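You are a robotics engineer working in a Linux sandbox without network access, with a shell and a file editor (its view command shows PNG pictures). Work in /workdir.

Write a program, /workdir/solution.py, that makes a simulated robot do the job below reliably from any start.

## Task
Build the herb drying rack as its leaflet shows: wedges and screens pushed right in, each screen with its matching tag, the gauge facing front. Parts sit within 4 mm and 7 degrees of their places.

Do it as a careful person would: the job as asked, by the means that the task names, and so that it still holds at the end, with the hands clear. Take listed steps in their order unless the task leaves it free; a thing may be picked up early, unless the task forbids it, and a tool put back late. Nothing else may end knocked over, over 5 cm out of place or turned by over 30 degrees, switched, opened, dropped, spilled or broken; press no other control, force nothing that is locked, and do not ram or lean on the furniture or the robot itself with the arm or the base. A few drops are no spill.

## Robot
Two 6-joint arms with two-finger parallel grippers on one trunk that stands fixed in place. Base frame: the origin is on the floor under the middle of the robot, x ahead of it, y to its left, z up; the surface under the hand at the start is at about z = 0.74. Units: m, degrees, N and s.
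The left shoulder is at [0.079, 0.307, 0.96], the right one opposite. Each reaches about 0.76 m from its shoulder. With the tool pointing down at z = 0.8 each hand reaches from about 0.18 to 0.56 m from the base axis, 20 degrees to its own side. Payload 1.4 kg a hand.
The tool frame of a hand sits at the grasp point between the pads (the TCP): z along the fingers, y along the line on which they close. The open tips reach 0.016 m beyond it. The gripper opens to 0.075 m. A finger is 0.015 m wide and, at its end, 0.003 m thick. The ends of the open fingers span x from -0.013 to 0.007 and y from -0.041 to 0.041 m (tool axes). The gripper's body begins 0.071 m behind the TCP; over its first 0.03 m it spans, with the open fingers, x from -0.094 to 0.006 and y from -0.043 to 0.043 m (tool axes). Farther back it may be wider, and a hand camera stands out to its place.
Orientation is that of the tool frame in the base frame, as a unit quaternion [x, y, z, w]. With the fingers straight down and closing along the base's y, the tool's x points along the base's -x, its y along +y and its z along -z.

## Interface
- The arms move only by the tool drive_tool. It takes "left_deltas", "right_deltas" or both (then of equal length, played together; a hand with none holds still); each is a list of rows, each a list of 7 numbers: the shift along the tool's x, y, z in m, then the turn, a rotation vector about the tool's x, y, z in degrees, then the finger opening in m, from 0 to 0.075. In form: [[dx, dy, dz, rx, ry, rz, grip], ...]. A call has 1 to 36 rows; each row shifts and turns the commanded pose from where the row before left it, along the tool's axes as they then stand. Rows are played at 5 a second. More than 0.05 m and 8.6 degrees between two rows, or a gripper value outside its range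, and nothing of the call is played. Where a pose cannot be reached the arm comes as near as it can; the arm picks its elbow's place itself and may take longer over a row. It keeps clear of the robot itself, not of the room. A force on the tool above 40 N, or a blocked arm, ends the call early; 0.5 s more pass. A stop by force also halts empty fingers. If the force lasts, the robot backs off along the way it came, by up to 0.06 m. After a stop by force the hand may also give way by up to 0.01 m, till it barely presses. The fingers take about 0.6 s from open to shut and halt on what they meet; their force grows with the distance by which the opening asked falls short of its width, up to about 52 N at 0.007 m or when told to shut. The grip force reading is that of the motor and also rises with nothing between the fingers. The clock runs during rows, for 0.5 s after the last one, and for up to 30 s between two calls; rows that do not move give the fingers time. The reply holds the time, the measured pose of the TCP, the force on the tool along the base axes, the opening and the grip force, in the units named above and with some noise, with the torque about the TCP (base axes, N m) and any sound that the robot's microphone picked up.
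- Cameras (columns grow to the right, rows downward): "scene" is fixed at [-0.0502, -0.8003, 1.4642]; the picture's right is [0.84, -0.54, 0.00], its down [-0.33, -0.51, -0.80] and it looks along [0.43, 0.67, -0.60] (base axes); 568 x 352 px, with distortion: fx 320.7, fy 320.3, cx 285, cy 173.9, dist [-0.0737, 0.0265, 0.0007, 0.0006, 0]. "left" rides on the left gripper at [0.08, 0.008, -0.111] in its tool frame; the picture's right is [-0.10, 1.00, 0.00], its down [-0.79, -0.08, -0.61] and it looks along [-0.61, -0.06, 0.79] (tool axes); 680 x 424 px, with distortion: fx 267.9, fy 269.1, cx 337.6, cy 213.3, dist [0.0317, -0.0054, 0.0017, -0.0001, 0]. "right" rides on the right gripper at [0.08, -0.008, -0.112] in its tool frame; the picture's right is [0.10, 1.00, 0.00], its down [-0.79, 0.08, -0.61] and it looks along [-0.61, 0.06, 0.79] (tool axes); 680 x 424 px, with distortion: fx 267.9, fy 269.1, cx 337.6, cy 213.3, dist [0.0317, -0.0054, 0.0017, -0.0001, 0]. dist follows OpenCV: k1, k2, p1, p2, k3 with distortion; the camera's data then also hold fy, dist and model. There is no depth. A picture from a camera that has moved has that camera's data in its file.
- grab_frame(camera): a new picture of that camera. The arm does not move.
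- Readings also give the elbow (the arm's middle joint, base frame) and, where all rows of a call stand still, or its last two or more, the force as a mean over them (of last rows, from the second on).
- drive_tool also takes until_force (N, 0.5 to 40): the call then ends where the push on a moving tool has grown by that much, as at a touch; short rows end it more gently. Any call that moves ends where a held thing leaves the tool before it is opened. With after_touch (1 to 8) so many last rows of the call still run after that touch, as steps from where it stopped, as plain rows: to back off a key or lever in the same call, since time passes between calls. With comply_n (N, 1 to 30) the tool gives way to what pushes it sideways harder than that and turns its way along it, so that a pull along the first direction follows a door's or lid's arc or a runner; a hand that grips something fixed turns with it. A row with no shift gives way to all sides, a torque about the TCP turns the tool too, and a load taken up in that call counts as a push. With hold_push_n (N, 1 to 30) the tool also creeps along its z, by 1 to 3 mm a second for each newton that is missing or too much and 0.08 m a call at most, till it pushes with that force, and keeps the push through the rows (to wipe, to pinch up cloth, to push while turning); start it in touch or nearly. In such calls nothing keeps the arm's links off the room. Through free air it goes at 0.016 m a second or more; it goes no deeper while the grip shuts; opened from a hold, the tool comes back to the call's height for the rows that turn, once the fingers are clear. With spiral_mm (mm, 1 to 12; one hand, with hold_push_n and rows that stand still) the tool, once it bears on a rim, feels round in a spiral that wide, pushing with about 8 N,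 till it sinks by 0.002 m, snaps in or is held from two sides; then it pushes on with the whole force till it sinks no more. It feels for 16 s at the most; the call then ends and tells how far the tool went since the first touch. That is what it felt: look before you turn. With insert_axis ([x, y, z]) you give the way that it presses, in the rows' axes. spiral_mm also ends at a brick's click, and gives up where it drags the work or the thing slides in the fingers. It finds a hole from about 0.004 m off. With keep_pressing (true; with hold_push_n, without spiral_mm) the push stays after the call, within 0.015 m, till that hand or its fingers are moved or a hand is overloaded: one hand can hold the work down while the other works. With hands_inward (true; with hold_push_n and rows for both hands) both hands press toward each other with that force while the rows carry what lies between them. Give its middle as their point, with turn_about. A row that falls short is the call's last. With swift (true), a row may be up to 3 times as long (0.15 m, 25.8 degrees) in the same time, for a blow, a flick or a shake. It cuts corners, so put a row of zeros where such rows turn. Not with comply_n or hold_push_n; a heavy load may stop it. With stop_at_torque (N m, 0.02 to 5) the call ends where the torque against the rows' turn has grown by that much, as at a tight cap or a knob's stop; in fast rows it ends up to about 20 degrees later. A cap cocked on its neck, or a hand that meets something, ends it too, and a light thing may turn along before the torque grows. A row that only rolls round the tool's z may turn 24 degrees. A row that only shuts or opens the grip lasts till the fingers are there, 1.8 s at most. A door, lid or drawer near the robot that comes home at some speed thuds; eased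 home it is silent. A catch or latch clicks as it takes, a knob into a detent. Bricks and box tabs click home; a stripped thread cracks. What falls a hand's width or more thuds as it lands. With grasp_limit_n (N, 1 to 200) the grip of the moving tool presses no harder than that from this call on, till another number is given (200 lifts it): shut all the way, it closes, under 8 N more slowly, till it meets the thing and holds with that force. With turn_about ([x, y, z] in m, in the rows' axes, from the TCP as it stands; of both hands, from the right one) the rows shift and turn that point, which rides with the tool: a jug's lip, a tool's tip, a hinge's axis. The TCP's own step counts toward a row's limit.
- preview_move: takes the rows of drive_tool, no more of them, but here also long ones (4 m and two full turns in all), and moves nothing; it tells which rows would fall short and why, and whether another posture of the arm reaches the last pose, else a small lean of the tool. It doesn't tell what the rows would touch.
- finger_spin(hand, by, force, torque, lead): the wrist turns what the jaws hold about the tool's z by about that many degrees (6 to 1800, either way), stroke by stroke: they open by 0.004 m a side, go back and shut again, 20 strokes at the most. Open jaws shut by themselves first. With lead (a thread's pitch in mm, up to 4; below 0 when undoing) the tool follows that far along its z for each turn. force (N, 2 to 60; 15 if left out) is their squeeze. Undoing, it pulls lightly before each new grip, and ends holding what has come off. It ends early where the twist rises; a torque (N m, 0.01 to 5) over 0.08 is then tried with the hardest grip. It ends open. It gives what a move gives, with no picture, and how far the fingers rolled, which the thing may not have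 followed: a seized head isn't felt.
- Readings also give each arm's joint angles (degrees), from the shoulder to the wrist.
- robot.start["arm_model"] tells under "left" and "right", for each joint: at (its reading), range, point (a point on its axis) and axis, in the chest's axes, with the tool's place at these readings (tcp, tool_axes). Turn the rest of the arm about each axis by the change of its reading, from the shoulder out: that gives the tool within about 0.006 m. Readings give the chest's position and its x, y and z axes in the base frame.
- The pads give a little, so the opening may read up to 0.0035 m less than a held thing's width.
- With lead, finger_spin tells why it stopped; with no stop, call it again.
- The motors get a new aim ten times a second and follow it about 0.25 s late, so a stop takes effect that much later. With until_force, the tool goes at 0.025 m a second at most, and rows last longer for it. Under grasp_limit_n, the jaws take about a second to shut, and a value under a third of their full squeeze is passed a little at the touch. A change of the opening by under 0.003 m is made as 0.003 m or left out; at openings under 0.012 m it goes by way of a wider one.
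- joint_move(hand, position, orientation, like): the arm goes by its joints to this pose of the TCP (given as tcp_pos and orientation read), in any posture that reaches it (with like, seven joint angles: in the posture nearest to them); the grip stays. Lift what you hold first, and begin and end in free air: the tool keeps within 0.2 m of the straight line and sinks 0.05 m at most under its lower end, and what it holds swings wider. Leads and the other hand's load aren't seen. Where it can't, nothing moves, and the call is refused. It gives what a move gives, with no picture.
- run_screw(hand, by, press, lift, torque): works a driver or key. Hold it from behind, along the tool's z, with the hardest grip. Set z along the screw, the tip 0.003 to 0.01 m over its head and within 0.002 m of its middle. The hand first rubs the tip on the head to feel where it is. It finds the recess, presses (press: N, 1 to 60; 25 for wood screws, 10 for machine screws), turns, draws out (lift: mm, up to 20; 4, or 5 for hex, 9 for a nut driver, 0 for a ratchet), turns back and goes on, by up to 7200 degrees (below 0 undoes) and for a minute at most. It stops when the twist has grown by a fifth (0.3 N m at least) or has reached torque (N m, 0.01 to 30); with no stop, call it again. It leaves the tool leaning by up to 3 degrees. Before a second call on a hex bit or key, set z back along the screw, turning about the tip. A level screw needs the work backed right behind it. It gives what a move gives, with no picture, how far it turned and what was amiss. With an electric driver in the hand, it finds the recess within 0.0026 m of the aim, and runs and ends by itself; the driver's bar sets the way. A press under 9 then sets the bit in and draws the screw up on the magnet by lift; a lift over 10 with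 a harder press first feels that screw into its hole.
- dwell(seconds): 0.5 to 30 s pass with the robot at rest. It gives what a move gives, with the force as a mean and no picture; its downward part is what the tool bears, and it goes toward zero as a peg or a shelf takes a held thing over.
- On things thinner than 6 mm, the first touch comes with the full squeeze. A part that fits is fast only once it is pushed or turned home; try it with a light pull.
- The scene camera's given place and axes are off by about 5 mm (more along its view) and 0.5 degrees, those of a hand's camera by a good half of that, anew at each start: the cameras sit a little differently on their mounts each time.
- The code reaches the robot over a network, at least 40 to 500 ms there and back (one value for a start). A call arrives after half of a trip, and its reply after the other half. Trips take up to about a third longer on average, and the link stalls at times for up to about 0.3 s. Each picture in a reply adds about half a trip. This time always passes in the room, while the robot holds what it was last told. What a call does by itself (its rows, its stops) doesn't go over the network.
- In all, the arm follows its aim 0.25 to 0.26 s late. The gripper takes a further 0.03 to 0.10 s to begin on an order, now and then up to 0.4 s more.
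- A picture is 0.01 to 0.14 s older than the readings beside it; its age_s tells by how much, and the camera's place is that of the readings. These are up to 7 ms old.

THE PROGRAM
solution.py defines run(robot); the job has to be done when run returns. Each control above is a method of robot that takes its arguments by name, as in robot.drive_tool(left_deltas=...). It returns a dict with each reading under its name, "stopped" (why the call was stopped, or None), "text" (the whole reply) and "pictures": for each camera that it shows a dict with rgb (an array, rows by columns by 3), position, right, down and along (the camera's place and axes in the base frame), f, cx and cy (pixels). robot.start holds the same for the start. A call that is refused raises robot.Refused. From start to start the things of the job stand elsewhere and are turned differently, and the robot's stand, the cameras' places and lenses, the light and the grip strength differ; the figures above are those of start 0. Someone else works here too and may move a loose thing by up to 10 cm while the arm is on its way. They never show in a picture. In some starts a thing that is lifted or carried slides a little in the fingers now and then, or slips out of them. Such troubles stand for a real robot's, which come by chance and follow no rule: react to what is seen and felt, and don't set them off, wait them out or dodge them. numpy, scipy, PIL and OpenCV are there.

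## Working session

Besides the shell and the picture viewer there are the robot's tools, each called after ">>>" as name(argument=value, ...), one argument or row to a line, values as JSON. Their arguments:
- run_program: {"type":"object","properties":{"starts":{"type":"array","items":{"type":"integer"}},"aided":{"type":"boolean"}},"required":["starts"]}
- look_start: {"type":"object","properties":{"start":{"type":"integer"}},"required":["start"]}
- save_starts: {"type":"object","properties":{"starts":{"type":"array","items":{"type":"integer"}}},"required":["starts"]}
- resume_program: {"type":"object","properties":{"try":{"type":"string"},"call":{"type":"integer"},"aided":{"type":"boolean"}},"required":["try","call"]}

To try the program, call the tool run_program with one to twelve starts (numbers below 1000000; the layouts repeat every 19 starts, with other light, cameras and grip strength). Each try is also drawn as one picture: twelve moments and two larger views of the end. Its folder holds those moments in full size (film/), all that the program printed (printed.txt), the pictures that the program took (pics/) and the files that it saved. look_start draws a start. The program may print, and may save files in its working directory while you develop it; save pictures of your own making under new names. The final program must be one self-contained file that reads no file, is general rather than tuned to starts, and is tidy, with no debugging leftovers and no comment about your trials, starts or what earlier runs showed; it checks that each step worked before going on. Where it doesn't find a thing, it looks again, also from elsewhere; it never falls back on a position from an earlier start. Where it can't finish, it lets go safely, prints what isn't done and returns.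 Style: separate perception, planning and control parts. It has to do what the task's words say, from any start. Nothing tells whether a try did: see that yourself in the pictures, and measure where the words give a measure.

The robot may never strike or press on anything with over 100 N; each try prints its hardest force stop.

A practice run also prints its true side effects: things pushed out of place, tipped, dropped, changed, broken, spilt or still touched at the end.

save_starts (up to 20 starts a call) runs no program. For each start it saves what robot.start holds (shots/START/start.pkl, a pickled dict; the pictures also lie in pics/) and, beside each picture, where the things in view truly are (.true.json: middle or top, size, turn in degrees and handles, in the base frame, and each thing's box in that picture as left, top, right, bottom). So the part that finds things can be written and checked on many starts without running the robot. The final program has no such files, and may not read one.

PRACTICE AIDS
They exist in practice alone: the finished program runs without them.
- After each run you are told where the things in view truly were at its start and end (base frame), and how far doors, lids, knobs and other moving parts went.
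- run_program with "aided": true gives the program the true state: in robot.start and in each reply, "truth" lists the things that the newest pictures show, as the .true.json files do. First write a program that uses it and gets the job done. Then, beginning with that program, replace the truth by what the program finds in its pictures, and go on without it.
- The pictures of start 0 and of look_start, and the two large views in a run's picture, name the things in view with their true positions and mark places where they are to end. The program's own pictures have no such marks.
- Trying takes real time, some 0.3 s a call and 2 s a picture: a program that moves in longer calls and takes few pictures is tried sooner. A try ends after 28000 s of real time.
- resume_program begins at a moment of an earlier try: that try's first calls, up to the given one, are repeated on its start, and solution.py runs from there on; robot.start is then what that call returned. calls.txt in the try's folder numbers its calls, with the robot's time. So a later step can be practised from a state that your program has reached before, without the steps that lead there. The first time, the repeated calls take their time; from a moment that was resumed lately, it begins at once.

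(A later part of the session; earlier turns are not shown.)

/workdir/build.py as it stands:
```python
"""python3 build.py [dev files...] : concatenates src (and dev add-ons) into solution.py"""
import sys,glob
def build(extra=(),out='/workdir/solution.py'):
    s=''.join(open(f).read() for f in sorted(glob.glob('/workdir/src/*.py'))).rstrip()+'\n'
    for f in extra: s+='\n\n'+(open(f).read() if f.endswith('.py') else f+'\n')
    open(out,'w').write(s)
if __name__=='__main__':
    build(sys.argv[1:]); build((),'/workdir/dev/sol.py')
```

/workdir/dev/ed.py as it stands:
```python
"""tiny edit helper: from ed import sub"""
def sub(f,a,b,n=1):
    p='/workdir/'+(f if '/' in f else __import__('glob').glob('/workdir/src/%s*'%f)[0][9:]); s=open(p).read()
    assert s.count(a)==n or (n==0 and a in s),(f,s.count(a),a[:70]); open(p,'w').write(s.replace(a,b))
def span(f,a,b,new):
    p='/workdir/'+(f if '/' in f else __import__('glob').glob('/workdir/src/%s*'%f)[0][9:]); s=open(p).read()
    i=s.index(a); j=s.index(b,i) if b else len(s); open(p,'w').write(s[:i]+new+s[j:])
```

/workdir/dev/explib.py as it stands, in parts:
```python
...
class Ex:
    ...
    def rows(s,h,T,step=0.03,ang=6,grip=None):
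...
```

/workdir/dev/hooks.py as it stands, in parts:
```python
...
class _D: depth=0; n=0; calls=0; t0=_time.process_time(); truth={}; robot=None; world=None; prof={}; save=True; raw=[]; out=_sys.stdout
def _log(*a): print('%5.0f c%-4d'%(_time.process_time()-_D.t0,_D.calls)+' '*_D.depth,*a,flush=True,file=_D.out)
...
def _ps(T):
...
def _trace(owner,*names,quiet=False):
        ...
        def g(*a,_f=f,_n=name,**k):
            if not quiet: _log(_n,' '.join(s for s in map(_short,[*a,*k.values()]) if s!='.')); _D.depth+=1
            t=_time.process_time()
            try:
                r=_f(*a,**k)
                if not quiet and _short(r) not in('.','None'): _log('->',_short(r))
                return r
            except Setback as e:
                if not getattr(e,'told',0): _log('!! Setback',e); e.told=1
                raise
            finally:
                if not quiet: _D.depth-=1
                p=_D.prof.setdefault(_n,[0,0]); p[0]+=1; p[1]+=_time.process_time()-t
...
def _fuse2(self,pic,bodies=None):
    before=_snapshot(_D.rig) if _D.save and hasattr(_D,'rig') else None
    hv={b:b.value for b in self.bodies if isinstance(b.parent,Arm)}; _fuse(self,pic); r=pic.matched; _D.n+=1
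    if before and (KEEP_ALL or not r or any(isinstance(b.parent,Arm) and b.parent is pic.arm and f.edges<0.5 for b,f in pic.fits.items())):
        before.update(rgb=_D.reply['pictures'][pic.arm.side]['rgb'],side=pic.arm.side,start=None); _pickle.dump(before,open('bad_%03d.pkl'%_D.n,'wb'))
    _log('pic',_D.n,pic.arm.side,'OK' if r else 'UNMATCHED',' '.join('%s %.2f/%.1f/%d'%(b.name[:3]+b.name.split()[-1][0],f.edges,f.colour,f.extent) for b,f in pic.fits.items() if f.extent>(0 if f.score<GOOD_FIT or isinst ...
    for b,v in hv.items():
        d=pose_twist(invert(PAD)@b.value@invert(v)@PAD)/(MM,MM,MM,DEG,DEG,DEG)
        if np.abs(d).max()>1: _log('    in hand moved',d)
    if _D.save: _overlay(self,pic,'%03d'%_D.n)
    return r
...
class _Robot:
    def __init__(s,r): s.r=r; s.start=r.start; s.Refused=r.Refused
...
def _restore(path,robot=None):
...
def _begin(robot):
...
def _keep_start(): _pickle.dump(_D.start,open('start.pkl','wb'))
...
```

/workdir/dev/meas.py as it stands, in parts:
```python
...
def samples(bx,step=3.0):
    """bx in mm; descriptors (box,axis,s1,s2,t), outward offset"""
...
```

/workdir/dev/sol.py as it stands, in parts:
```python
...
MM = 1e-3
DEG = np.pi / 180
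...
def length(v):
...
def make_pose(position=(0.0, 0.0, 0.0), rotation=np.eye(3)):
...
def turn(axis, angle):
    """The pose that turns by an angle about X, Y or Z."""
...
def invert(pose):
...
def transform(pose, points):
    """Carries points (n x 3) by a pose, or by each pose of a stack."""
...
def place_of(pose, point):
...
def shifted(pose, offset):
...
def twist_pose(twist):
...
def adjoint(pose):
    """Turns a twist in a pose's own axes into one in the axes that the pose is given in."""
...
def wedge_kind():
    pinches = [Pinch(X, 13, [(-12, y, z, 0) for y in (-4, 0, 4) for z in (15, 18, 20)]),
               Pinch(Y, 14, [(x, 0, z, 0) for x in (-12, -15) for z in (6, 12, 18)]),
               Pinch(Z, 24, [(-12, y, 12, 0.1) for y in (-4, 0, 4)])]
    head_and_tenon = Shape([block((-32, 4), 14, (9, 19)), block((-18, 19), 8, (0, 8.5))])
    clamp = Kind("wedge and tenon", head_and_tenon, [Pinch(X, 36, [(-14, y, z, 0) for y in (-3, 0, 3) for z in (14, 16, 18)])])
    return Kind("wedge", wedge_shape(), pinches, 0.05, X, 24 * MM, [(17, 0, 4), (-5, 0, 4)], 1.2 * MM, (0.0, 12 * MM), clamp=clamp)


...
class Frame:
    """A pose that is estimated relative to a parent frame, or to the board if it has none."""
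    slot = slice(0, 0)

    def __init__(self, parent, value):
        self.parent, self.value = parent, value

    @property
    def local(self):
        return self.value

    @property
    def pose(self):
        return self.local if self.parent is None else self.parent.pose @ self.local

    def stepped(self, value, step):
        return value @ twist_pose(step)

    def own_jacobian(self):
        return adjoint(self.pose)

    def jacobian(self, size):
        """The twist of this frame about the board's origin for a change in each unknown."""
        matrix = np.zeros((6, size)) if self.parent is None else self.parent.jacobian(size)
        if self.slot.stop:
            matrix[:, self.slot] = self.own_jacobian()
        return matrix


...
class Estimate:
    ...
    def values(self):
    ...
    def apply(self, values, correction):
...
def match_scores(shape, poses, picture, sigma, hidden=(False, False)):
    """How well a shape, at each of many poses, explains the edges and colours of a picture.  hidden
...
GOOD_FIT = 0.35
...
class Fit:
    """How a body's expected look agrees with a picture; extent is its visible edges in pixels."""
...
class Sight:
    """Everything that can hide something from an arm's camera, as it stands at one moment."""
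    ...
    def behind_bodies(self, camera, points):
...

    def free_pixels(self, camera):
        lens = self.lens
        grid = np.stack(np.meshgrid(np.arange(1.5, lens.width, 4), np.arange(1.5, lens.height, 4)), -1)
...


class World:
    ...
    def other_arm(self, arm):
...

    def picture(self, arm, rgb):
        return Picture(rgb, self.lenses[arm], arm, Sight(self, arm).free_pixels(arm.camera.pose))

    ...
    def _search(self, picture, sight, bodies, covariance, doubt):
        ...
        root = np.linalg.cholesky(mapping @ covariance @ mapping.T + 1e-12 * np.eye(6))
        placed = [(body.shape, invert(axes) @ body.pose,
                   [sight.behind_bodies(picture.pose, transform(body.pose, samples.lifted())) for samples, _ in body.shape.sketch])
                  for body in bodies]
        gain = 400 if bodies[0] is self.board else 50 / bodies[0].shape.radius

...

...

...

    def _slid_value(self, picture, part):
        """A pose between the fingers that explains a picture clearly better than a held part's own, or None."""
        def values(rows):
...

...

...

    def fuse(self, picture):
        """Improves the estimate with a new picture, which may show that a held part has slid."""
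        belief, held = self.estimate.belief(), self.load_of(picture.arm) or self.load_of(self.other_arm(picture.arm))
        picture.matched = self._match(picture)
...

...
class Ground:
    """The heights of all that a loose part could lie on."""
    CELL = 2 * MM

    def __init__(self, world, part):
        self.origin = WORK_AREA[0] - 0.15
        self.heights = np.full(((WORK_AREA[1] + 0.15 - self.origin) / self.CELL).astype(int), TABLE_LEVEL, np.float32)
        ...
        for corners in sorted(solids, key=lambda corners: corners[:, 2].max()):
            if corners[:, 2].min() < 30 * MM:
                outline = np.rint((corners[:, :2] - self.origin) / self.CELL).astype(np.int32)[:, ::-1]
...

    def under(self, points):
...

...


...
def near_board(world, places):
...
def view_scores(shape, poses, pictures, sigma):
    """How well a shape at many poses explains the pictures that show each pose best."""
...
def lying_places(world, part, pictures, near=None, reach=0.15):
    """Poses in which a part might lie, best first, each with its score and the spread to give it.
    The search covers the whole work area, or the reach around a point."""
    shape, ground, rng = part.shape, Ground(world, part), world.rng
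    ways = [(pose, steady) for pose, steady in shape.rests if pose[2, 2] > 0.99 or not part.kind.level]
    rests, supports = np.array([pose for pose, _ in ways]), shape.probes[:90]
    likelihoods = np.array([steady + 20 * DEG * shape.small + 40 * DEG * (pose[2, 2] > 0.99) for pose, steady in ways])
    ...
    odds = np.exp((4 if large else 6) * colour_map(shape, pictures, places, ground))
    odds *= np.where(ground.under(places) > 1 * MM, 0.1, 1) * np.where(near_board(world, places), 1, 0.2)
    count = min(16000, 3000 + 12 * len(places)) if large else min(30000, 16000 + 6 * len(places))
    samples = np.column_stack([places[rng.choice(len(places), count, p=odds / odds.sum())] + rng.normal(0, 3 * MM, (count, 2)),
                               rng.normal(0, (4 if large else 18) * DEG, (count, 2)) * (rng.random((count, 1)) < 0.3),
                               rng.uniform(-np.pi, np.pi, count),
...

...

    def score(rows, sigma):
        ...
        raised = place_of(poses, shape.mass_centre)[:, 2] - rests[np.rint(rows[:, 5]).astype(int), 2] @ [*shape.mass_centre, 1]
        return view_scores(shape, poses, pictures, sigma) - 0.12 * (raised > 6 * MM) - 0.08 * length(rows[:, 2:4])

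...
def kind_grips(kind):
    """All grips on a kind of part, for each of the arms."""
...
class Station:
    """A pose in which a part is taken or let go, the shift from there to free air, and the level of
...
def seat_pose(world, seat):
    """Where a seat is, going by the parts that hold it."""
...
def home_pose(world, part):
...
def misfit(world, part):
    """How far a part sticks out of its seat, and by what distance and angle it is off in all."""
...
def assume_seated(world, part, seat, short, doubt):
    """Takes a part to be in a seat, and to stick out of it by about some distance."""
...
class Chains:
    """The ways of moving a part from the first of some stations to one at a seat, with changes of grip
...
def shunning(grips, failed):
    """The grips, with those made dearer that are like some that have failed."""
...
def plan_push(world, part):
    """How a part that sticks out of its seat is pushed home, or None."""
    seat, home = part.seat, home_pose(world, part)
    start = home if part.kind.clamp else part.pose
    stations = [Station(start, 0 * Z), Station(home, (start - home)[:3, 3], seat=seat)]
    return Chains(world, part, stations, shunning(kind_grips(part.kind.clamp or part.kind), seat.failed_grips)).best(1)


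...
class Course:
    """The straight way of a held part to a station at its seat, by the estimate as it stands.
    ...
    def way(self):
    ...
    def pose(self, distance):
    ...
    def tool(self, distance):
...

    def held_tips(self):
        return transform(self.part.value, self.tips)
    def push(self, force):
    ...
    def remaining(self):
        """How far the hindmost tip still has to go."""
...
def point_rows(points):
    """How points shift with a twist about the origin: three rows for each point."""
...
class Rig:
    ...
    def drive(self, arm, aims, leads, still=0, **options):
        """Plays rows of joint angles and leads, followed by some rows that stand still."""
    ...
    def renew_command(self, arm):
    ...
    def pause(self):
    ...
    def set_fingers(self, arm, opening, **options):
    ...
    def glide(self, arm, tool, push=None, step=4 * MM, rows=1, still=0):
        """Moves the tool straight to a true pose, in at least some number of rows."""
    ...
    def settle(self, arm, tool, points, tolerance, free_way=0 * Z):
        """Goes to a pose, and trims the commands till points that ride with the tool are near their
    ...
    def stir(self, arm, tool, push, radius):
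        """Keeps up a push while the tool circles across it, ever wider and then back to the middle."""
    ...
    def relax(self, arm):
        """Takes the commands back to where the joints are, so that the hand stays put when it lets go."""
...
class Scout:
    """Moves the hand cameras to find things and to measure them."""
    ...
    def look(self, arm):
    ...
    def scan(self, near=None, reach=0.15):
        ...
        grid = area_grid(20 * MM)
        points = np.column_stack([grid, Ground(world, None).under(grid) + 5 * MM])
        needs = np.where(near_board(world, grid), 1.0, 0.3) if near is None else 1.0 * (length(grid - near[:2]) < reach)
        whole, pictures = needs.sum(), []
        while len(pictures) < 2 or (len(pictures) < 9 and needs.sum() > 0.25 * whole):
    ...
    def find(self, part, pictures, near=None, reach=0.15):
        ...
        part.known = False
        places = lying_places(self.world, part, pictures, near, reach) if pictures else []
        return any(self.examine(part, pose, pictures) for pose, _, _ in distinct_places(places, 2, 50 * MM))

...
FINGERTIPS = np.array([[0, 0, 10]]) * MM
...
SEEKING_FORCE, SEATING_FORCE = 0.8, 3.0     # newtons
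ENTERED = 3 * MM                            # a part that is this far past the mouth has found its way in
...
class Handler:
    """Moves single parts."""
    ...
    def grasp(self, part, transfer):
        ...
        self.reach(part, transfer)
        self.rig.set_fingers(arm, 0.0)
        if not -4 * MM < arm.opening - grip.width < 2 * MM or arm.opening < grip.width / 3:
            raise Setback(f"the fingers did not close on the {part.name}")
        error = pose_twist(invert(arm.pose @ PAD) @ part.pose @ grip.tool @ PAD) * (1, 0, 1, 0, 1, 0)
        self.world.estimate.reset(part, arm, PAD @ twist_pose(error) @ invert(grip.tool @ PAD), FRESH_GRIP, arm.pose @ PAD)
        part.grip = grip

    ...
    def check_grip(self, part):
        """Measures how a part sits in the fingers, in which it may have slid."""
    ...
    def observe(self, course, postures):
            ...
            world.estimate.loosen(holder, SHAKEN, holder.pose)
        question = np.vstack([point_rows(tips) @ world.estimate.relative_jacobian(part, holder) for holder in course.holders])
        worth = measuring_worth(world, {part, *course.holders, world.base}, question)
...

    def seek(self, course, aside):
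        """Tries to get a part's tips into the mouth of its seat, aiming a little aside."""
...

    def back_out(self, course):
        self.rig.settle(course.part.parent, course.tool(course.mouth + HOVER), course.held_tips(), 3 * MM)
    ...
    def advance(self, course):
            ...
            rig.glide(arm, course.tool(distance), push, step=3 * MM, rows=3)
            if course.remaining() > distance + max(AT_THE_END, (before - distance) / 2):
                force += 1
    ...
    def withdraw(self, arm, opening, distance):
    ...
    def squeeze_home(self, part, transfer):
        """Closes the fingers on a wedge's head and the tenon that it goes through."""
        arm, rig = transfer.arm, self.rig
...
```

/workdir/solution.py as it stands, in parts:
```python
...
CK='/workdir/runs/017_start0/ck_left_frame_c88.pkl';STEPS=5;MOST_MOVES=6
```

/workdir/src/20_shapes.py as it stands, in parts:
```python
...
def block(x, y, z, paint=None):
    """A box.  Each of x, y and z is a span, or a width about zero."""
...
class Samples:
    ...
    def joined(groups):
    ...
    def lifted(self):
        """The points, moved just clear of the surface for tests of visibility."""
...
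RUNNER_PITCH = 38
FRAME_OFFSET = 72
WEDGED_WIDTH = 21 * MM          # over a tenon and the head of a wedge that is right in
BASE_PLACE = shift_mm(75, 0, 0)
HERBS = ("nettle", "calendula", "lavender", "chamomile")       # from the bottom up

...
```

View /workdir/v/a.png

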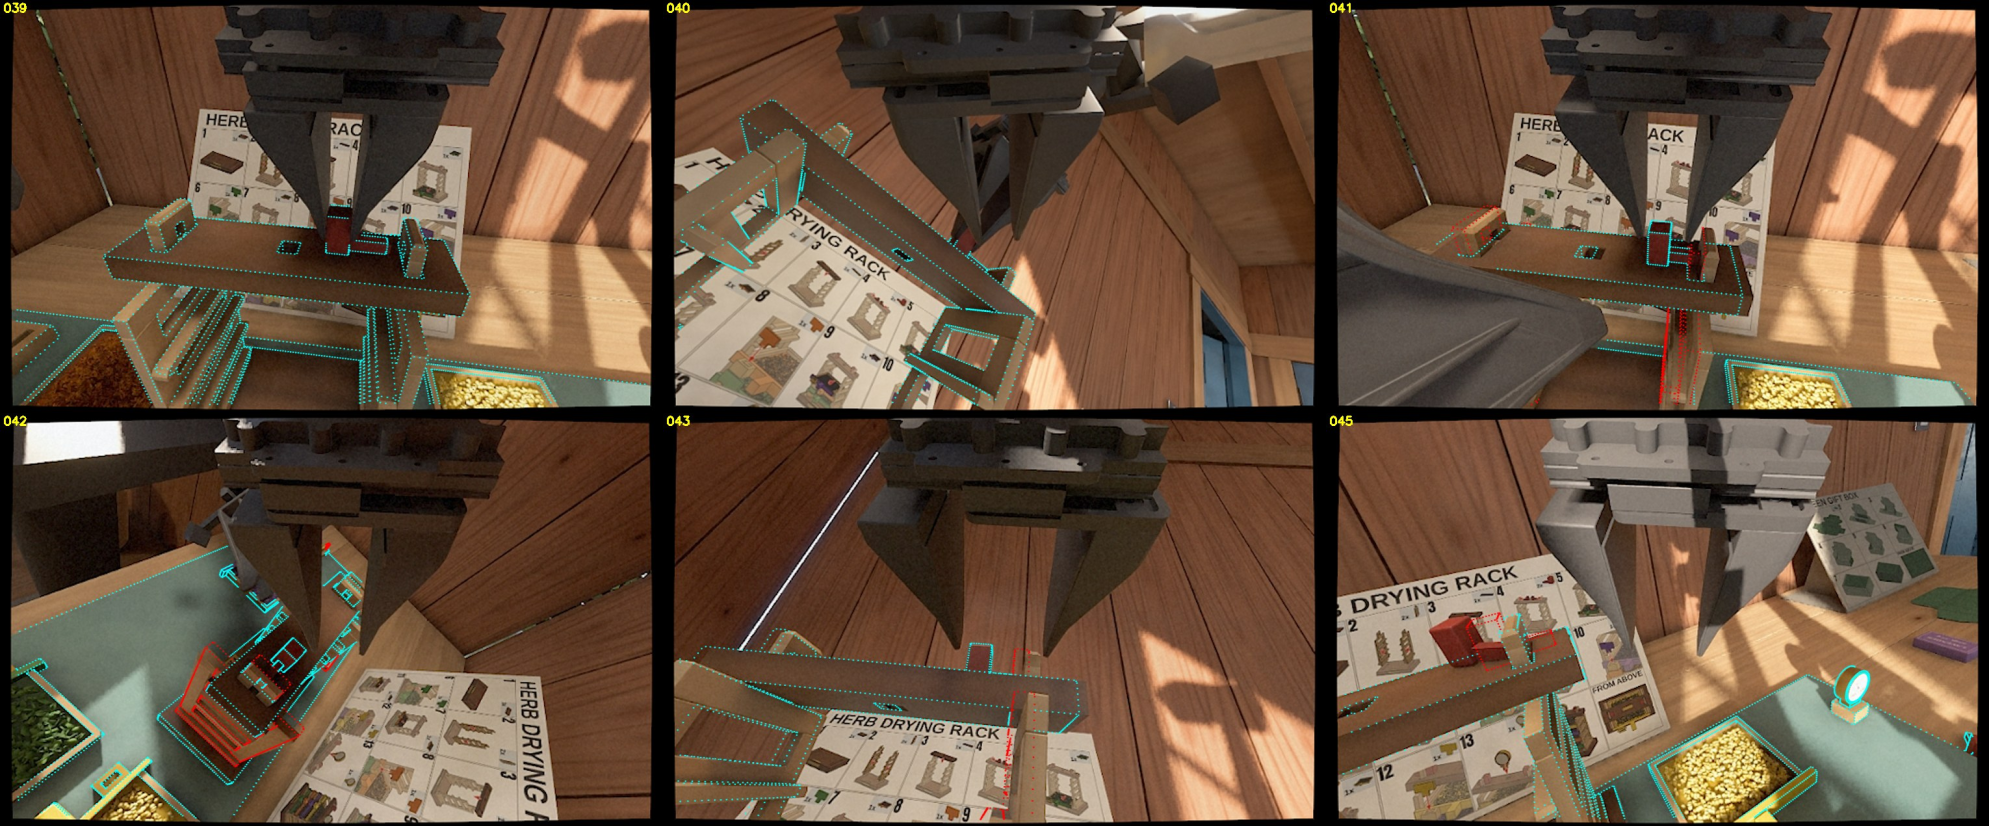

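```bash
cd /workdir; cat > dev/run_exp6.py <<'E'
def run(robot):
    robot=_begin(robot); rig=_restore(CK,robot); world=rig.world; _keep_start(); scout=Scout(rig); handler=Handler(scout)
    seat=world.seats[1]; part=seat.part
    def st(n): _log('EXP',n,_ps(invert(world.base.pose@seat.nominal)@part.pose),'tool',(arm.pose-T0)[:3,3]/MM,_D.reply[arm.side+'_force'])
    def sway():
        for ax,n in ((X,'y'),(Y,'x')):
            for s in (1,-1,0):
                H=c.pose(0)@turn(ax,s*(4.5 if n=='y' else 3)*DEG)
                rig.glide(arm,H@invert(part.value),c.push(2),step=3*MM,still=2); st('sway %s %d'%(n,s))
    try:
        t=plan_push(world,part); arm=t.arm; handler.grasp(part,t); handler.check_grip(part); c=Course(world,part,t.target); T0=arm.pose
        sway()
        for f in (8,16,26):
            rig.glide(arm,c.tool(0),(np.array([0,0,0.006]),-f*Z),rows=8,still=3); st('push %d'%f)
        rig.glide(arm,c.tool(0),rows=8,still=2); st('rest')
        rig.glide(arm,c.tool(8*MM),rows=8,still=2); st('pull')
        rig.glide(arm,c.tool(0),c.push(2),rows=8,still=2); st('back')
        o=world.other_arm(arm)
        rig.glide(arm,c.tool(0),(np.array([0,0,0.006]),-10*Z),rows=8,still=3); st('push 10')
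        try: rig.drive(o,np.linspace(rig.orders[o].aim,rig.orders[o].aim+np.array([0,-3,0,0,0,0])*DEG,8),np.zeros((8,6)),until_force=0.5)
        except Setback: pass
        rig.pause(); st('after stop of other')
        rig.renew_command(arm); st('renewed'); _log('EXP',_D.reply['text'][:300].replace('\n',' / '))
        j=o.joints; rig.renew_command(o); _log('EXP other moved',(o.joints-j)/DEG,_D.reply['time'])
    except Exception: _log('EXP',_tb.format_exc()[-600:])
E
python3 build.py dev/hooks.py dev/traces.py dev/run_exp6.py "CK='/workdir/runs/017_start0/ck_left_frame_c88.pkl'"
```

```text
(no output)
```

>>> resume_program(
  try="017_start0",
  call=88,
  aided=true,
)

```text
start 0: the program ran to its end; ended at 327 s after 31 calls; force stops 0; side effects: dr side0 is still touched; picture: runs/022_start0/film.png
truly, at the start (base frame, m): side frame middle [0.575, 0.26, 0.872], turned -95.0 degrees; side frame middle [0.57, 0.208, 0.872], turned 85.0 degrees; top bar middle [0.474, -0.455, 0.76], turned -5.0 degrees; wedge key middle [0.4, -0.573, 0.752], turned 117.0 degrees; wedge key middle [0.257, -0.479, 0.764], turned 27.0 degrees; humidity gauge middle [0.498, -0.523, 0.788], turned -95.0 degrees; nettle screen middle [0.357, -0.32, 0.76], turned -95.0 degrees; nettle tag middle [0.366, 0.22, 0.771], turned -95.0 degrees; calendula screen middle [0.551, 0.075, 0.76], turned -95.0 degrees; calendula tag middle [0.371, 0.282, 0.771], turned -95.0 degrees; lavender screen middle [0.392, 0.089, 0.76], turned -95.0 degrees; lavender tag middle [0.435, 0.214, 0.771], turned -95.0 degrees; chamomile screen middle [0.516, -0.334, 0.76], turned -95.0 degrees; chamomile tag middle [0.441, 0.276, 0.771], turned -95.0 degrees; teal work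 board middle [0.452, -0.122, 0.757], turned -95.0 degrees; rack base middle [0.527, -0.129, 0.765], turned -95.0 degrees
truly, at the end (base frame, m): side frame middle [0.533, -0.059, 0.876], turned -95.0 degrees; side frame middle [0.52, -0.198, 0.876], turned 85.0 degrees; top bar middle [0.474, -0.455, 0.76], turned -5.0 degrees; wedge key middle [0.4, -0.573, 0.752], turned 117.0 degrees; wedge key middle [0.257, -0.479, 0.764], turned 27.0 degrees; humidity gauge middle [0.498, -0.523, 0.788], turned -95.0 degrees; nettle screen middle [0.357, -0.32, 0.76], turned -95.0 degrees; calendula screen middle [0.551, 0.075, 0.76], turned -95.0 degrees; lavender screen middle [0.392, 0.089, 0.76], turned -95.0 degrees; chamomile screen middle [0.516, -0.334, 0.76], turned -95.0 degrees; rack base middle [0.527, -0.129, 0.765], turned -95.0 degrees; teal work board middle [0.452, -0.122, 0.757], turned -95.0 degrees; herb drying rack leaflet middle [0.76, -0.136, 0.873], turned -98.0 degrees; wrapped soap middle [0.48, -0.788, 0.749], turned -11.0 degrees
```

```bash
cd /workdir; ./lg 022 400 | grep "EXP\|TEXT\|STOP\|plan \|rror"; tail -4 runs/022*/calls.txt
```

```text
c88 plan push side frame l8 c0.14 (64.0 71.6 203.9|-0.0 -50.5 0.1) > (65.4 72.2 203.2|-0.0 -50.2 -0.1) short 0
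c103 EXP sway y 1 (1.0 3.4 0.3|-0.6 0.4 4.1) tool [ 0.1 8.4 -1.4] [1.9, -3.9, 2.9]
c104 EXP sway y -1 (3.6 -1.9 0.1|0.9 -0.8 -3.5) tool [ 0.9 -9.6 -1.3] [-2.5, 4.1, 2.4]
c105 EXP sway y 0 (2.5 -0.1 -0.4|0.0 -0.0 -0.3) tool [-0.4 -1.4 -1.6] [0.5, -1.5, 2.8]
c106 EXP sway x 1 (1.3 0.2 1.3|-0.1 2.5 0.4) tool [-6.9 0.1 -0.7] [1.3, -2.7, 4.5]
c107 EXP sway x -1 (1.8 -0.0 1.5|-0.0 -2.7 -0.4) tool [ 8.5 -2.1 0.6] [-0.9, 1.3, 0.8]
c108 EXP sway x 0 (0.8 -0.8 -0.3|-0.2 -0.2 0.2) tool [ 1.9 0.6 -1.5] [1.5, -1.5, 2.9]
c109 EXP push 8 (2.5 -0.9 -2.9|-0.1 -0.2 -0.1) tool [ 0.2 -0.2 -4.1] [0.5, -1.6, 8.0]
c110 EXP push 16 (7.5 -3.1 -6.3|-0.2 -1.2 -0.7) tool [-1.9 0.3 -7.3] [2.0, -2.0, 16.3]
c111 EXP push 26 (14.0 -6.7 -16.9|-0.3 -2.5 -1.4) tool [ -4.3 1.7 -17.9] [1.6, -1.2, 22.6]
c112 EXP rest (1.6 -0.5 -0.0|0.2 -0.1 -0.0) tool [ 0.6 -0.3 -1.2] [-2.6, 1.6, -0.1]
c113 EXP pull (2.5 -0.5 4.7|0.1 -0.3 0.0) tool [ 0.4 -0.3 3.6] [-0.1, 0.5, -0.8]
c114 EXP back (3.1 -0.3 -1.0|0.1 -0.4 -0.0) tool [ 0.3 -0.6 -2.1] [2.2, -2.4, 3.6]
c115 EXP push 10 (6.0 -0.4 -4.0|-0.1 -1.0 -0.1) tool [-1. -0.7 -5. ] [-1.0, -0.7, 10.2]
c116 STOPPED stopped in row 3 (right hand): the force on the tool changed by as much as was asked; the commanded pose now lies on the row's line, as far along as the tool got
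c117 EXP after stop of other (1.8 -0.1 -0.0|0.3 -0.2 0.0) tool [ 0.8 -0.6 -1.2] [0.1, 0.6, 0.9]
c118 EXP renewed (1.4 0.3 0.2|0.2 -0.1 0.1) tool [ 0.9 -0.7 -1. ] [-0.2, 0.3, -0.1]
c118 EXP time: 326.3 / left_tcp_pos: [0.5204, -0.0563, 0.9545] / left_orientation: [0.032, 0.907, -0.031, 0.42] / left_force: [-0.2, 0.3, -0.1] / left_moment: [0.03, 0.02, 0.0] / left_grip_width: 0.0074 / left_finger_force: 51.8 / left_joint angles: [43.5, 42.1, 0.0, 63.1, 31.6, 117.6, 28.4] / left_elbow: [0.2029, 0.164, 1.
c119 EXP other moved [ 0. 0. 0. -0. 0. -0.1] 327.3
116 323.6 s drive_tool
117 325.4 s dwell
118 326.3 s joint_move
119 327.3 s joint_move
```

```bash
cd /workdir; ./lg 021 130 | tail -n +120 | grep -v " pic " | head -40; ./lg 021 600 | tail -1
```

```text
c226 examine wedge (-229.0 341.3 -5.0|-92.0 0.0 -90.0)
c228 -> False
c228 -> False
c228 scan None None
c244 find wedge None None
c244 examine wedge (-23.5 -437.3 17.4|-114.6 -88.0 -127.3)
c252 -> True
c252 -> True
c252 plan wedge None
c252 plan wedge None
c252 !! Setback no way was found to handle the wedge
c252 recover 
c253 plan wedge None
c253 plan wedge None
c253 !! Setback no way was found to handle the wedge
c253 board (454.5 -121.4 752.1|-4.8 0.0 0.0)
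c253 {'choose': (4, 13), 'plan_path': (57, 5), 'picture': (59, 3), 'fuse': (59, 34), 'take': (2, 3), 'park': (2, 1), 'ranke
c253 {'choose': (4, 13), 'plan_path': (57, 5), 'picture': (59, 3), 'fuse': (59, 34), 'take': (2, 3), 'park': (2, 1), 'ranked_views': (55, 16), 'observe': (2, 3), 'seek': (2, 0), 'advance': (2, 0), 'insert': (2, 8), 'next_move': (8, 88), 'sits_right': (3, 8), 'squeeze_home': (1, 2), 'recover': (2, 0), 'scan': (4, 23), 'lying_places': (22, 11), 'examine': (7, 24), 'find': (4, 28), 'search': (1, 51), 'locate': (1, 54)}
```

```bash
cd /workdir/dev; export OMP_NUM_THREADS=1 OPENBLAS_NUM_THREADS=1; python3 - <<'E'
from ed import *
# sway
sub('20',"FRAME_OFFSET = 72\n","""FRAME_OFFSET = 72
SWAY_PIVOT = 16 * MM            # the frames are loose in the base, and can lean sideways about this height
LARGEST_SWAY = 9 * MM           # at the top
""")
sub('44',"    def picture(self, arm, rgb):",'''    def sway_modes(self):
        """The groups of seated parts that lean together, each with the change of all unknowns for a radian."""
        seated = [part for part in self.parts if part.seat and not part.held]
        frames = [part for part in seated if not part.seat.holders]
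        for group in [seated] if len(seated) > len(frames) else [[frame] for frame in frames]:
            mode = np.zeros(self.estimate.size)
            for part in (part for part in group if len(part.seat.holders) != 1):
                _, y, z = part.pose[:3, 3]
                twist = (0, SWAY_PIVOT, -y, 1, 0, 0) if part in frames else (0, SWAY_PIVOT - z, 0, 0, 0, 0)
                mode[part.slot] = adjoint(invert(part.pose)) @ (twist - part.jacobian(len(mode)) @ mode)
            yield group, mode

    def allow_sway(self, angle):
        for _, mode in self.sway_modes():
            self.estimate.covariance += angle ** 2 * np.outer(mode, mode)

    def picture(self, arm, rgb):''')
sub('44',"    def _slid_value(self",'''    def _follow_sway(self, picture):
        """Leans the seated parts to where a picture shows them."""
        sight, angles = Sight(self, picture.arm), np.linspace(-5, 5, 81) * DEG
        for group, mode in self.sway_modes():
            scores = -0.1 * np.abs(angles)
            for part in group:
                poses = twist_pose(np.outer(angles, part.jacobian(len(mode)) @ mode)) @ part.pose
                scores += part.shape.radius * match_scores(part.shape, poses, picture, 2, sight.hidden_sketch(picture.pose, part))
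            self.estimate.apply(self.estimate.values(), angles[scores.argmax()] * mode)
            self.estimate.covariance += (0.1 * DEG + min(abs(angles[scores.argmax()]), 0.3 * DEG)) ** 2 * np.outer(mode, mode)

    def _slid_value(self''')
sub('44','''    def free_pixels(self''','''    def hidden_sketch(self, camera, body):
        return [self.behind_bodies(camera, transform(body.pose, samples.lifted())) for samples, _ in body.shape.sketch]

    def free_pixels(self''')
span('44',"        placed = [(body.shape, invert(axes) @ body.pose,","        gain = 400","        placed = [(body.shape, invert(axes) @ body.pose, sight.hidden_sketch(picture.pose, body)) for body in bodies]\n")
sub('44','''which may show that a held part has slid."""
''','''which may show that the rack has swayed or that a held part has slid."""
        self._follow_sway(picture)
''')
sub('52',"    def held_tips(self):",'''    @property
    def sideways(self):
        return abs(self.way[1]) > 0.7

    def give(self):
        """How far the seat may still sway away from a push."""
        swayed = (seat_pose(self.world, self.seat) - self.world.base.pose @ self.seat.nominal)[:3, 3] @ self.way
        return max(LARGEST_SWAY - swayed, 0.0) * self.sideways

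    def held_tips(self):''')
span('52',"    seat, home = part.seat, home_pose(world, part)\n    start","    return Chains(world, part, stations, shunning(kind_grips(part.kind.clamp",'''    seat, start, home = part.seat, part.pose, home_pose(world, part)
    if part.kind.clamp:
        start, home = home @ make_pose(-misfit(world, part)[0] / 2 * part.kind.way), world.base.pose @ seat.nominal
    stations = [Station(start, 0 * Z), Station(home, (start - home)[:3, 3], seat=seat)]
''')
sub('52','"""How a part that sticks out of its seat is pushed home, or None."""','"""How a part that sticks out of its seat is pushed home, or None.  A squeeze ends with the rack upright."""')
sub('25',"block((-32, 4), 14, (9, 19)), block((-18, 19), 8, (0, 8.5))","block((-26, 10), 14, (9, 19)), block((-26, 26), 8, (0, 8.5))")
sub('25',"[(-14, y, z, 0) for y in (-3, 0, 3) for z in (14, 16, 18)]","[(-8, y, z, 0) for y in (-3, 0, 3) for z in (12, 14, 16)]")
span('74',"    def seek(self","    def back_out",'''    def remaining(self, course):
        """How far a part still has to go; a sideways push may have moved the seat, so that takes a look."""
        if course.sideways:
            self.scout.look(self.world.other_arm(course.part.parent))
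        return course.remaining()

    def seek(self, course, aside):
        """Tries to get a part's tips into the mouth of its seat, aiming a little aside."""
        arm, rig, push = course.part.parent, self.rig, course.push(SEEKING_FORCE)
        aside = aside - (aside @ course.way) * course.way
        rig.settle(arm, shifted(course.tool(course.mouth + 2 * MM), aside), course.held_tips(), 0.8 * MM, course.way)
        for radius in (0, 2.5 * MM, 5 * MM):
            inside = shifted(course.tool(course.mouth - ENTERED), aside + course.give() * course.way)
            if radius:
                rig.stir(arm, inside, push, radius)
            else:
                rig.glide(arm, inside, push, step=1.5 * MM, rows=6)
            if self.remaining(course) < course.mouth - ENTERED:
                return True
        return False

''')
sub('74',"            if course.remaining() > distance + max(","            if self.remaining(course) > distance + max(")
sub('74',"        question = np.vstack([point_rows(tips)","        world.allow_sway(0.2 * DEG)\n        question = np.vstack([point_rows(tips)")
sub('74','''        rig.set_fingers(arm, 0.0)
        rig.relax(arm)
        assume_seated(self.world, part, part.seat, max(arm.opening - WEDGED_WIDTH, 0.0), 1 * MM)
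        self.withdraw(arm, transfer.grip.width, transfer.grip.approach)
''','''        rig.set_fingers(arm, 0.0)
        rig.settle(arm, transfer.target.pose @ transfer.grip.tool, FINGERTIPS, 1 * MM)
        rig.relax(arm)
        assume_seated(self.world, part, part.seat, max(arm.opening - WEDGED_WIDTH, 0.0), 1 * MM)
        self.withdraw(arm, transfer.grip.width, transfer.grip.approach)
''')
sub('74','''Closes the fingers on a wedge's head and the tenon that it goes through."""''','''Closes the fingers on a wedge's head and the tenon that it goes through, and sets the rack upright by them."""''')
# finder
sub('46','''    """The heights of all that a loose part could lie on."""''','''    """The heights of all that a loose part could lie on, as far as it begins below a ceiling."""''')
sub('46',"def __init__(self, world, part):\n        self.origin","def __init__(self, world, part, ceiling=0.0):\n        self.origin")
sub('46',"corners[:, 2].min() < 30 * MM:","corners[:, 2].min() < max(ceiling, 30 * MM):")
span('46',"    The search covers the whole work area, or","    rests, supports =",'''    The search covers the whole work area, or the reach around and below a point.  A part that has gone
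    missing may have fallen, and so lie in more ways than one that was laid out."""
    shape, rng, fallen = part.shape, world.rng, part.lost_at is not None
    ground = Ground(world, part, 0.0 if near is None else near[2])
    twins = np.array([other.centre for other in world.parts if other.kind is part.kind and other.known]).reshape(-1, 3)
    ways = [(pose, steady) for pose, steady in shape.rests if pose[2, 2] > 0.99 or fallen or not part.kind.level]
''')
sub('46',"np.where(ground.under(places) > 1 * MM, 0.1, 1)","np.where(ground.under(places) > 1 * MM, 0.7 if fallen else 0.1, 1)")
sub('46',"rng.normal(0, (4 if large else 18) * DEG, (count, 2)) * (rng.random((count, 1)) < 0.3),","rng.normal(0, DEG, (count, 2)) * rng.choice([0, 0, 4, 10 * fallen] if large else [0, 0, 18], (count, 1)),")
sub('46',"        return view_scores(shape, poses, pictures, sigma) - 0.12 * (raised > 6 * MM) - 0.08 * length(rows[:, 2:4])","""        taken = (length((place_of(poses, shape.centre)[:, None] - twins) * (1, 1, 0.5)) < 22 * MM).any(1)
        return (view_scores(shape, poses, pictures, sigma) - taken - (0.04 if fallen else 0.12) * (raised > 6 * MM)
                - 0.08 * length(rows[:, 2:4]))""")
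sub('70',"        points = np.column_stack([grid, Ground(world, None).under(grid) + 5 * MM])\n        needs = np.where(near_board(world, grid), 1.0, 0.3) if near is None else 1.0 * (length(grid - near[:2]) < reach)\n",
"""        points = np.column_stack([grid, Ground(world, None, 0.0 if near is None else near[2]).under(grid) + 5 * MM])
        needs = np.where(near_board(world, grid), 1.0, 0.3) if near is None else np.maximum(1 - length(grid - near[:2]) / reach, 0)
""")
sub('70',"        places = lying_places(self.world, part, pictures, near, reach) if pictures else []\n","""        centres = [near] if near is None or near[2] < 50 * MM else [near, near * (1, 1, 0)]
        places = [place for centre in centres if pictures for place in lying_places(self.world, part, pictures, centre, reach)]
        places.sort(key=lambda place: -place[1])
""")
sub('dev/hooks.py',"    for b,v in hv.items():","    if self.parts[2].seat and abs(self.parts[2].pose[1,3]-getattr(_D,'lean',0))>1*MM: _D.lean=self.parts[2].pose[1,3]; _log('    LEAN %.1f'%(_D.lean/MM))\n    for b,v in hv.items():")
sub('dev/hooks.py',"(0 if f.score<GOOD_FIT or isinstance(b.parent,Arm) or bodies else 400) and (bodies is None or b in bodies)","(0 if b.held or b is getattr(_D,'part',None) else 100 if f.score<GOOD_FIT else 9999)")
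sub('dev/hooks.py',"'OK' if r else 'UNMATCHED',","'OK' if r else 'UNMATCHED','%.2f'%Fit.joined(pic.fits.values()).edges,")
sub('dev/hooks.py',"            t=_time.process_time()\n","            t=_time.process_time()\n            for x in a:\n                if isinstance(x,Part): _D.part=x\n")
E
cd ..; ls runs/021*/ck*;  python3 build.py dev/hooks.py dev/traces.py dev/run_steps.py "CK='/workdir/runs/021_start0/ck_top_bar_c122.pkl';STEPS=2;MOST_MOVES=4"
```

```text
runs/021_start0/ck_top_bar_c122.pkl
```

>>> resume_program(
  try="021_start0",
  call=122,
  aided=true,
)

```text
start 0: the program ran to its end; ended at 636 s after 102 calls; force stops 0; side effects: none; picture: runs/023_start0/film.png
truly, at the start (base frame, m): side frame middle [0.575, 0.26, 0.872], turned -95.0 degrees; side frame middle [0.57, 0.208, 0.872], turned 85.0 degrees; top bar middle [0.474, -0.455, 0.76], turned -5.0 degrees; wedge key middle [0.4, -0.573, 0.752], turned 117.0 degrees; wedge key middle [0.257, -0.479, 0.764], turned 27.0 degrees; humidity gauge middle [0.498, -0.523, 0.788], turned -95.0 degrees; nettle screen middle [0.357, -0.32, 0.76], turned -95.0 degrees; nettle tag middle [0.366, 0.22, 0.771], turned -95.0 degrees; calendula screen middle [0.551, 0.075, 0.76], turned -95.0 degrees; calendula tag middle [0.371, 0.282, 0.771], turned -95.0 degrees; lavender screen middle [0.392, 0.089, 0.76], turned -95.0 degrees; lavender tag middle [0.435, 0.214, 0.771], turned -95.0 degrees; chamomile screen middle [0.516, -0.334, 0.76], turned -95.0 degrees; chamomile tag middle [0.441, 0.276, 0.771], turned -95.0 degrees; teal work board middle [0.452, -0.122, 0.757], turned -95.0 degrees; rack base middle [0.527, -0.129, 0.765], turned -95.0 degrees
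truly, at the end (base frame, m): side frame middle [0.533, -0.059, 0.876], turned -95.0 degrees; side frame middle [0.521, -0.198, 0.876], turned 85.0 degrees; top bar middle [0.527, -0.128, 0.964], turned 85.0 degrees; wedge key middle [0.4, -0.573, 0.752], turned 117.0 degrees; wedge key middle [0.649, -0.043, 0.747], turned -136.0 degrees; humidity gauge middle [0.498, -0.523, 0.788], turned -95.0 degrees; nettle screen middle [0.357, -0.32, 0.76], turned -95.0 degrees; calendula screen middle [0.551, 0.075, 0.76], turned -95.0 degrees; lavender screen middle [0.392, 0.089, 0.76], turned -95.0 degrees; chamomile screen middle [0.516, -0.334, 0.76], turned -95.0 degrees; rack base middle [0.527, -0.129, 0.765], turned -95.0 degrees; herb drying rack leaflet middle [0.76, -0.136, 0.873], turned -98.0 degrees; teal work board middle [0.452, -0.122, 0.757], turned -95.0 degrees; wrapped soap middle [0.48, -0.788, 0.749], turned -11.0 degrees
Setback: the wedge isn't seen in its seat
Setback: the fingers did not close on the wedge
GAVE UP right wedge
```

```bash
cd /workdir; ./lg 023 150 | head -90
```

```text
c122 ==== STEP right wedge
c122 plan wedge r13 c0.88 (-158.1 -361.3 24.7|-58.9 -26.1 0.7) > (68.3 -49.4 244.7|-0.3 -25.3 -0.0) short 12
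c122 plan wedge r13 c1.19 (-24.5 -446.8 17.2|30.9 -25.2 -0.3) > (68.2 -49.4 249.7|-0.3 -25.3 -0.0) short 12
c122 take wedge
c125 pic 37 right OK 1.07 wedw 0.87/0.2/340
c127 settle err [-0.5 -0.5 -0.9] f [1.0, -0.2, 0.3] 
c128 width 13.0 force 52
c129 settle err [ 0.1 -0.6 -2. ] f [-0.1, 0.9, -0.2] 
c130 pic 38 right OK 1.15 wedw 0.94/0.3/214
c130 in hand moved [-4.9 -0.3 7.9 -0.7 0.8 0.8]
c130 insert wedge
c132 travel err [-0.4 1.2 1.8] f [0.9, 0.7, 1.0] 
c133 pic 39 right OK 0.72 wedw 0.81/0.6/214
c133 observe 
c136 pic 40 left OK 0.87 wedw 0.38/0.2/65
c136 LEAN -1.0
c136 seek 
c139 settle err [ 0.2 -0.1 0.3] f [0.1, -0.4, -1.4] rem 13.9/12 side [ 0.4 -0. 0.4 0.3 -0. 0.3]
c140 glide err [0.5 1.1 0.3] f [4.7, 2.2, 2.7] rem 1.9/12 side [ 0.4 -0. 1.1 0.5 -0. 1.1]
c141 pic 41 left OK 0.87 wedw -0.06/-0.2/23
c141 LEAN -10.4
c142 stir err [0.9 2.2 2.4] f [-0.4, 1.6, 0.1] rem 11.5/12 side [ 0.9 -0.1 2.1 0.8 -0.1 2.3]
c143 pic 42 left OK 0.87 wedw 0.18/-0.1/58
c144 stir err [0.7 2.3 3.4] f [-1.0, 0.5, -1.1] rem 12.0/12 side [ 0.9 -0.2 3.1 0.8 -0.2 3.4]
c145 pic 43 left OK 0.88 wedw 0.17/-0.1/63
c145 -> False
c145 back_out 
c147 settle err [-0.1 -0.7 1.7] f [3.5, 0.8, 1.8] rem 18.4/12 side [-0. -0.1 1.7 -0. -0.1 1.8]
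c148 pic 44 right OK 0.76 wedw 0.87/0.6/214
c148 LEAN -7.1
c148 observe 
c150 pic 45 left OK 0.97 wedw 0.43/0.7/140
c150 in hand moved [ -5. 0.2 -5.6 0.3 -25. -0.3]
c150 seek 
c159 settle err [24.8 3.9 20.3] f [-0.7, 0.1, 2.0] rem 10.2/12 side [-3.8 -0.1 3.8 -4.1 -0.2 4.8]
c160 glide err [23.1 1.6 19.8] f [-2.1, 0.3, 0.9] rem 2.4/12 side [-4. -0.2 5.1 -4.3 -0.2 5.9]
c161 pic 46 left OK 0.93 wedw 0.56/0.5/230
c161 LEAN -8.9
c161 in hand moved [17.5 -0.3 0.6 -1. -1.9 -0.3]
c161 -> True
c161 advance 
c162 glide err [22.9 10. 28.4] f [5.6, 2.2, 8.3] rem 0.3/12 side [-19.9 -0. 0.8 -20.5 -0.2 2.4
c163 pic 47 left OK 0.92 wedw 0.78/0.5/236
c163 LEAN -11.3
c163 in hand moved [-3.6 0.5 2.1 -1.5 20.2 -0.7]
c165 stir err [11. -2.1 11.2] f [-1.4, -0.1, -1.2] rem -1.5/12 side [14.1 -0.8 12.8 13.9 -0.8 13. ]
c166 relax err [15. 5.4 18.6] f [-5.6, -2.2, -2.8] rem 5.8/12 side [31.6 -1.9 32.3 31.2 -2. 32.7]
c167 TEXT heard: thud
c169 pic 48 right OK 0.55 sidf 0.30/0.1/234 wedw -0.08/-0.8/266
c169 LEAN -0.2
c169 sits_right wedge
c171 pic 49 right OK 0.79 wedw 0.07/-0.9/318
c173 pic 50 right OK 0.69 sidf 0.25/0.2/220 wedw 0.08/-0.6/255
c175 pic 51 right OK 0.72 wedw -0.07/-0.9/280
c175 !! Setback the wedge isn't seen in its seat
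c175 recover 
c176 locate wedge [right wedge]
c178 pic 52 right OK 0.34 sidf -0.12/0.2/297 wedw 0.10/-0.8/176
c180 pic 53 right OK 0.63 wedw -0.09/-0.9/346
c180 LEAN 0.8
c180 search wedge
c180 scan 0.1300
c182 pic 54 right OK 0.81 
c184 pic 55 right OK 0.76 
c186 pic 56 right OK 0.82 
c188 pic 57 right OK 0.75 
c188 LEAN -0.2
c190 pic 58 right OK 0.80 
c190 find wedge 0.1300
c190 examine wedge (35.5 12.8 36.7|-103.1 -9.6 91.1)
c192 pic 59 left OK 0.58 
c192 LEAN 1.4
c192 -> False
c192 examine wedge (-53.5 -63.5 0.0|-97.5 -0.0 0.0)
c194 pic 60 left OK 0.86 
c194 -> False
c194 -> False
c194 scan 0.2500
c196 pic 61 left OK 0.71 
c198 pic 62 right OK 0.79 
c198 LEAN -0.1
c200 pic 63 right OK 0.81 
c202 pic 64 right OK 0.79 
c204 pic 65 right OK 0.83 
c206 pic 66 right OK 0.80 
c206 find wedge 0.2500
c206 examine wedge (80.3 47.8 220.4|-138.1 -0.0 0.0)
c208 pic 67 left OK 0.95 
c208 -> False
c208 examine wedge (180.7 100.7 -5.0|43.0 0.0 90.0)
```

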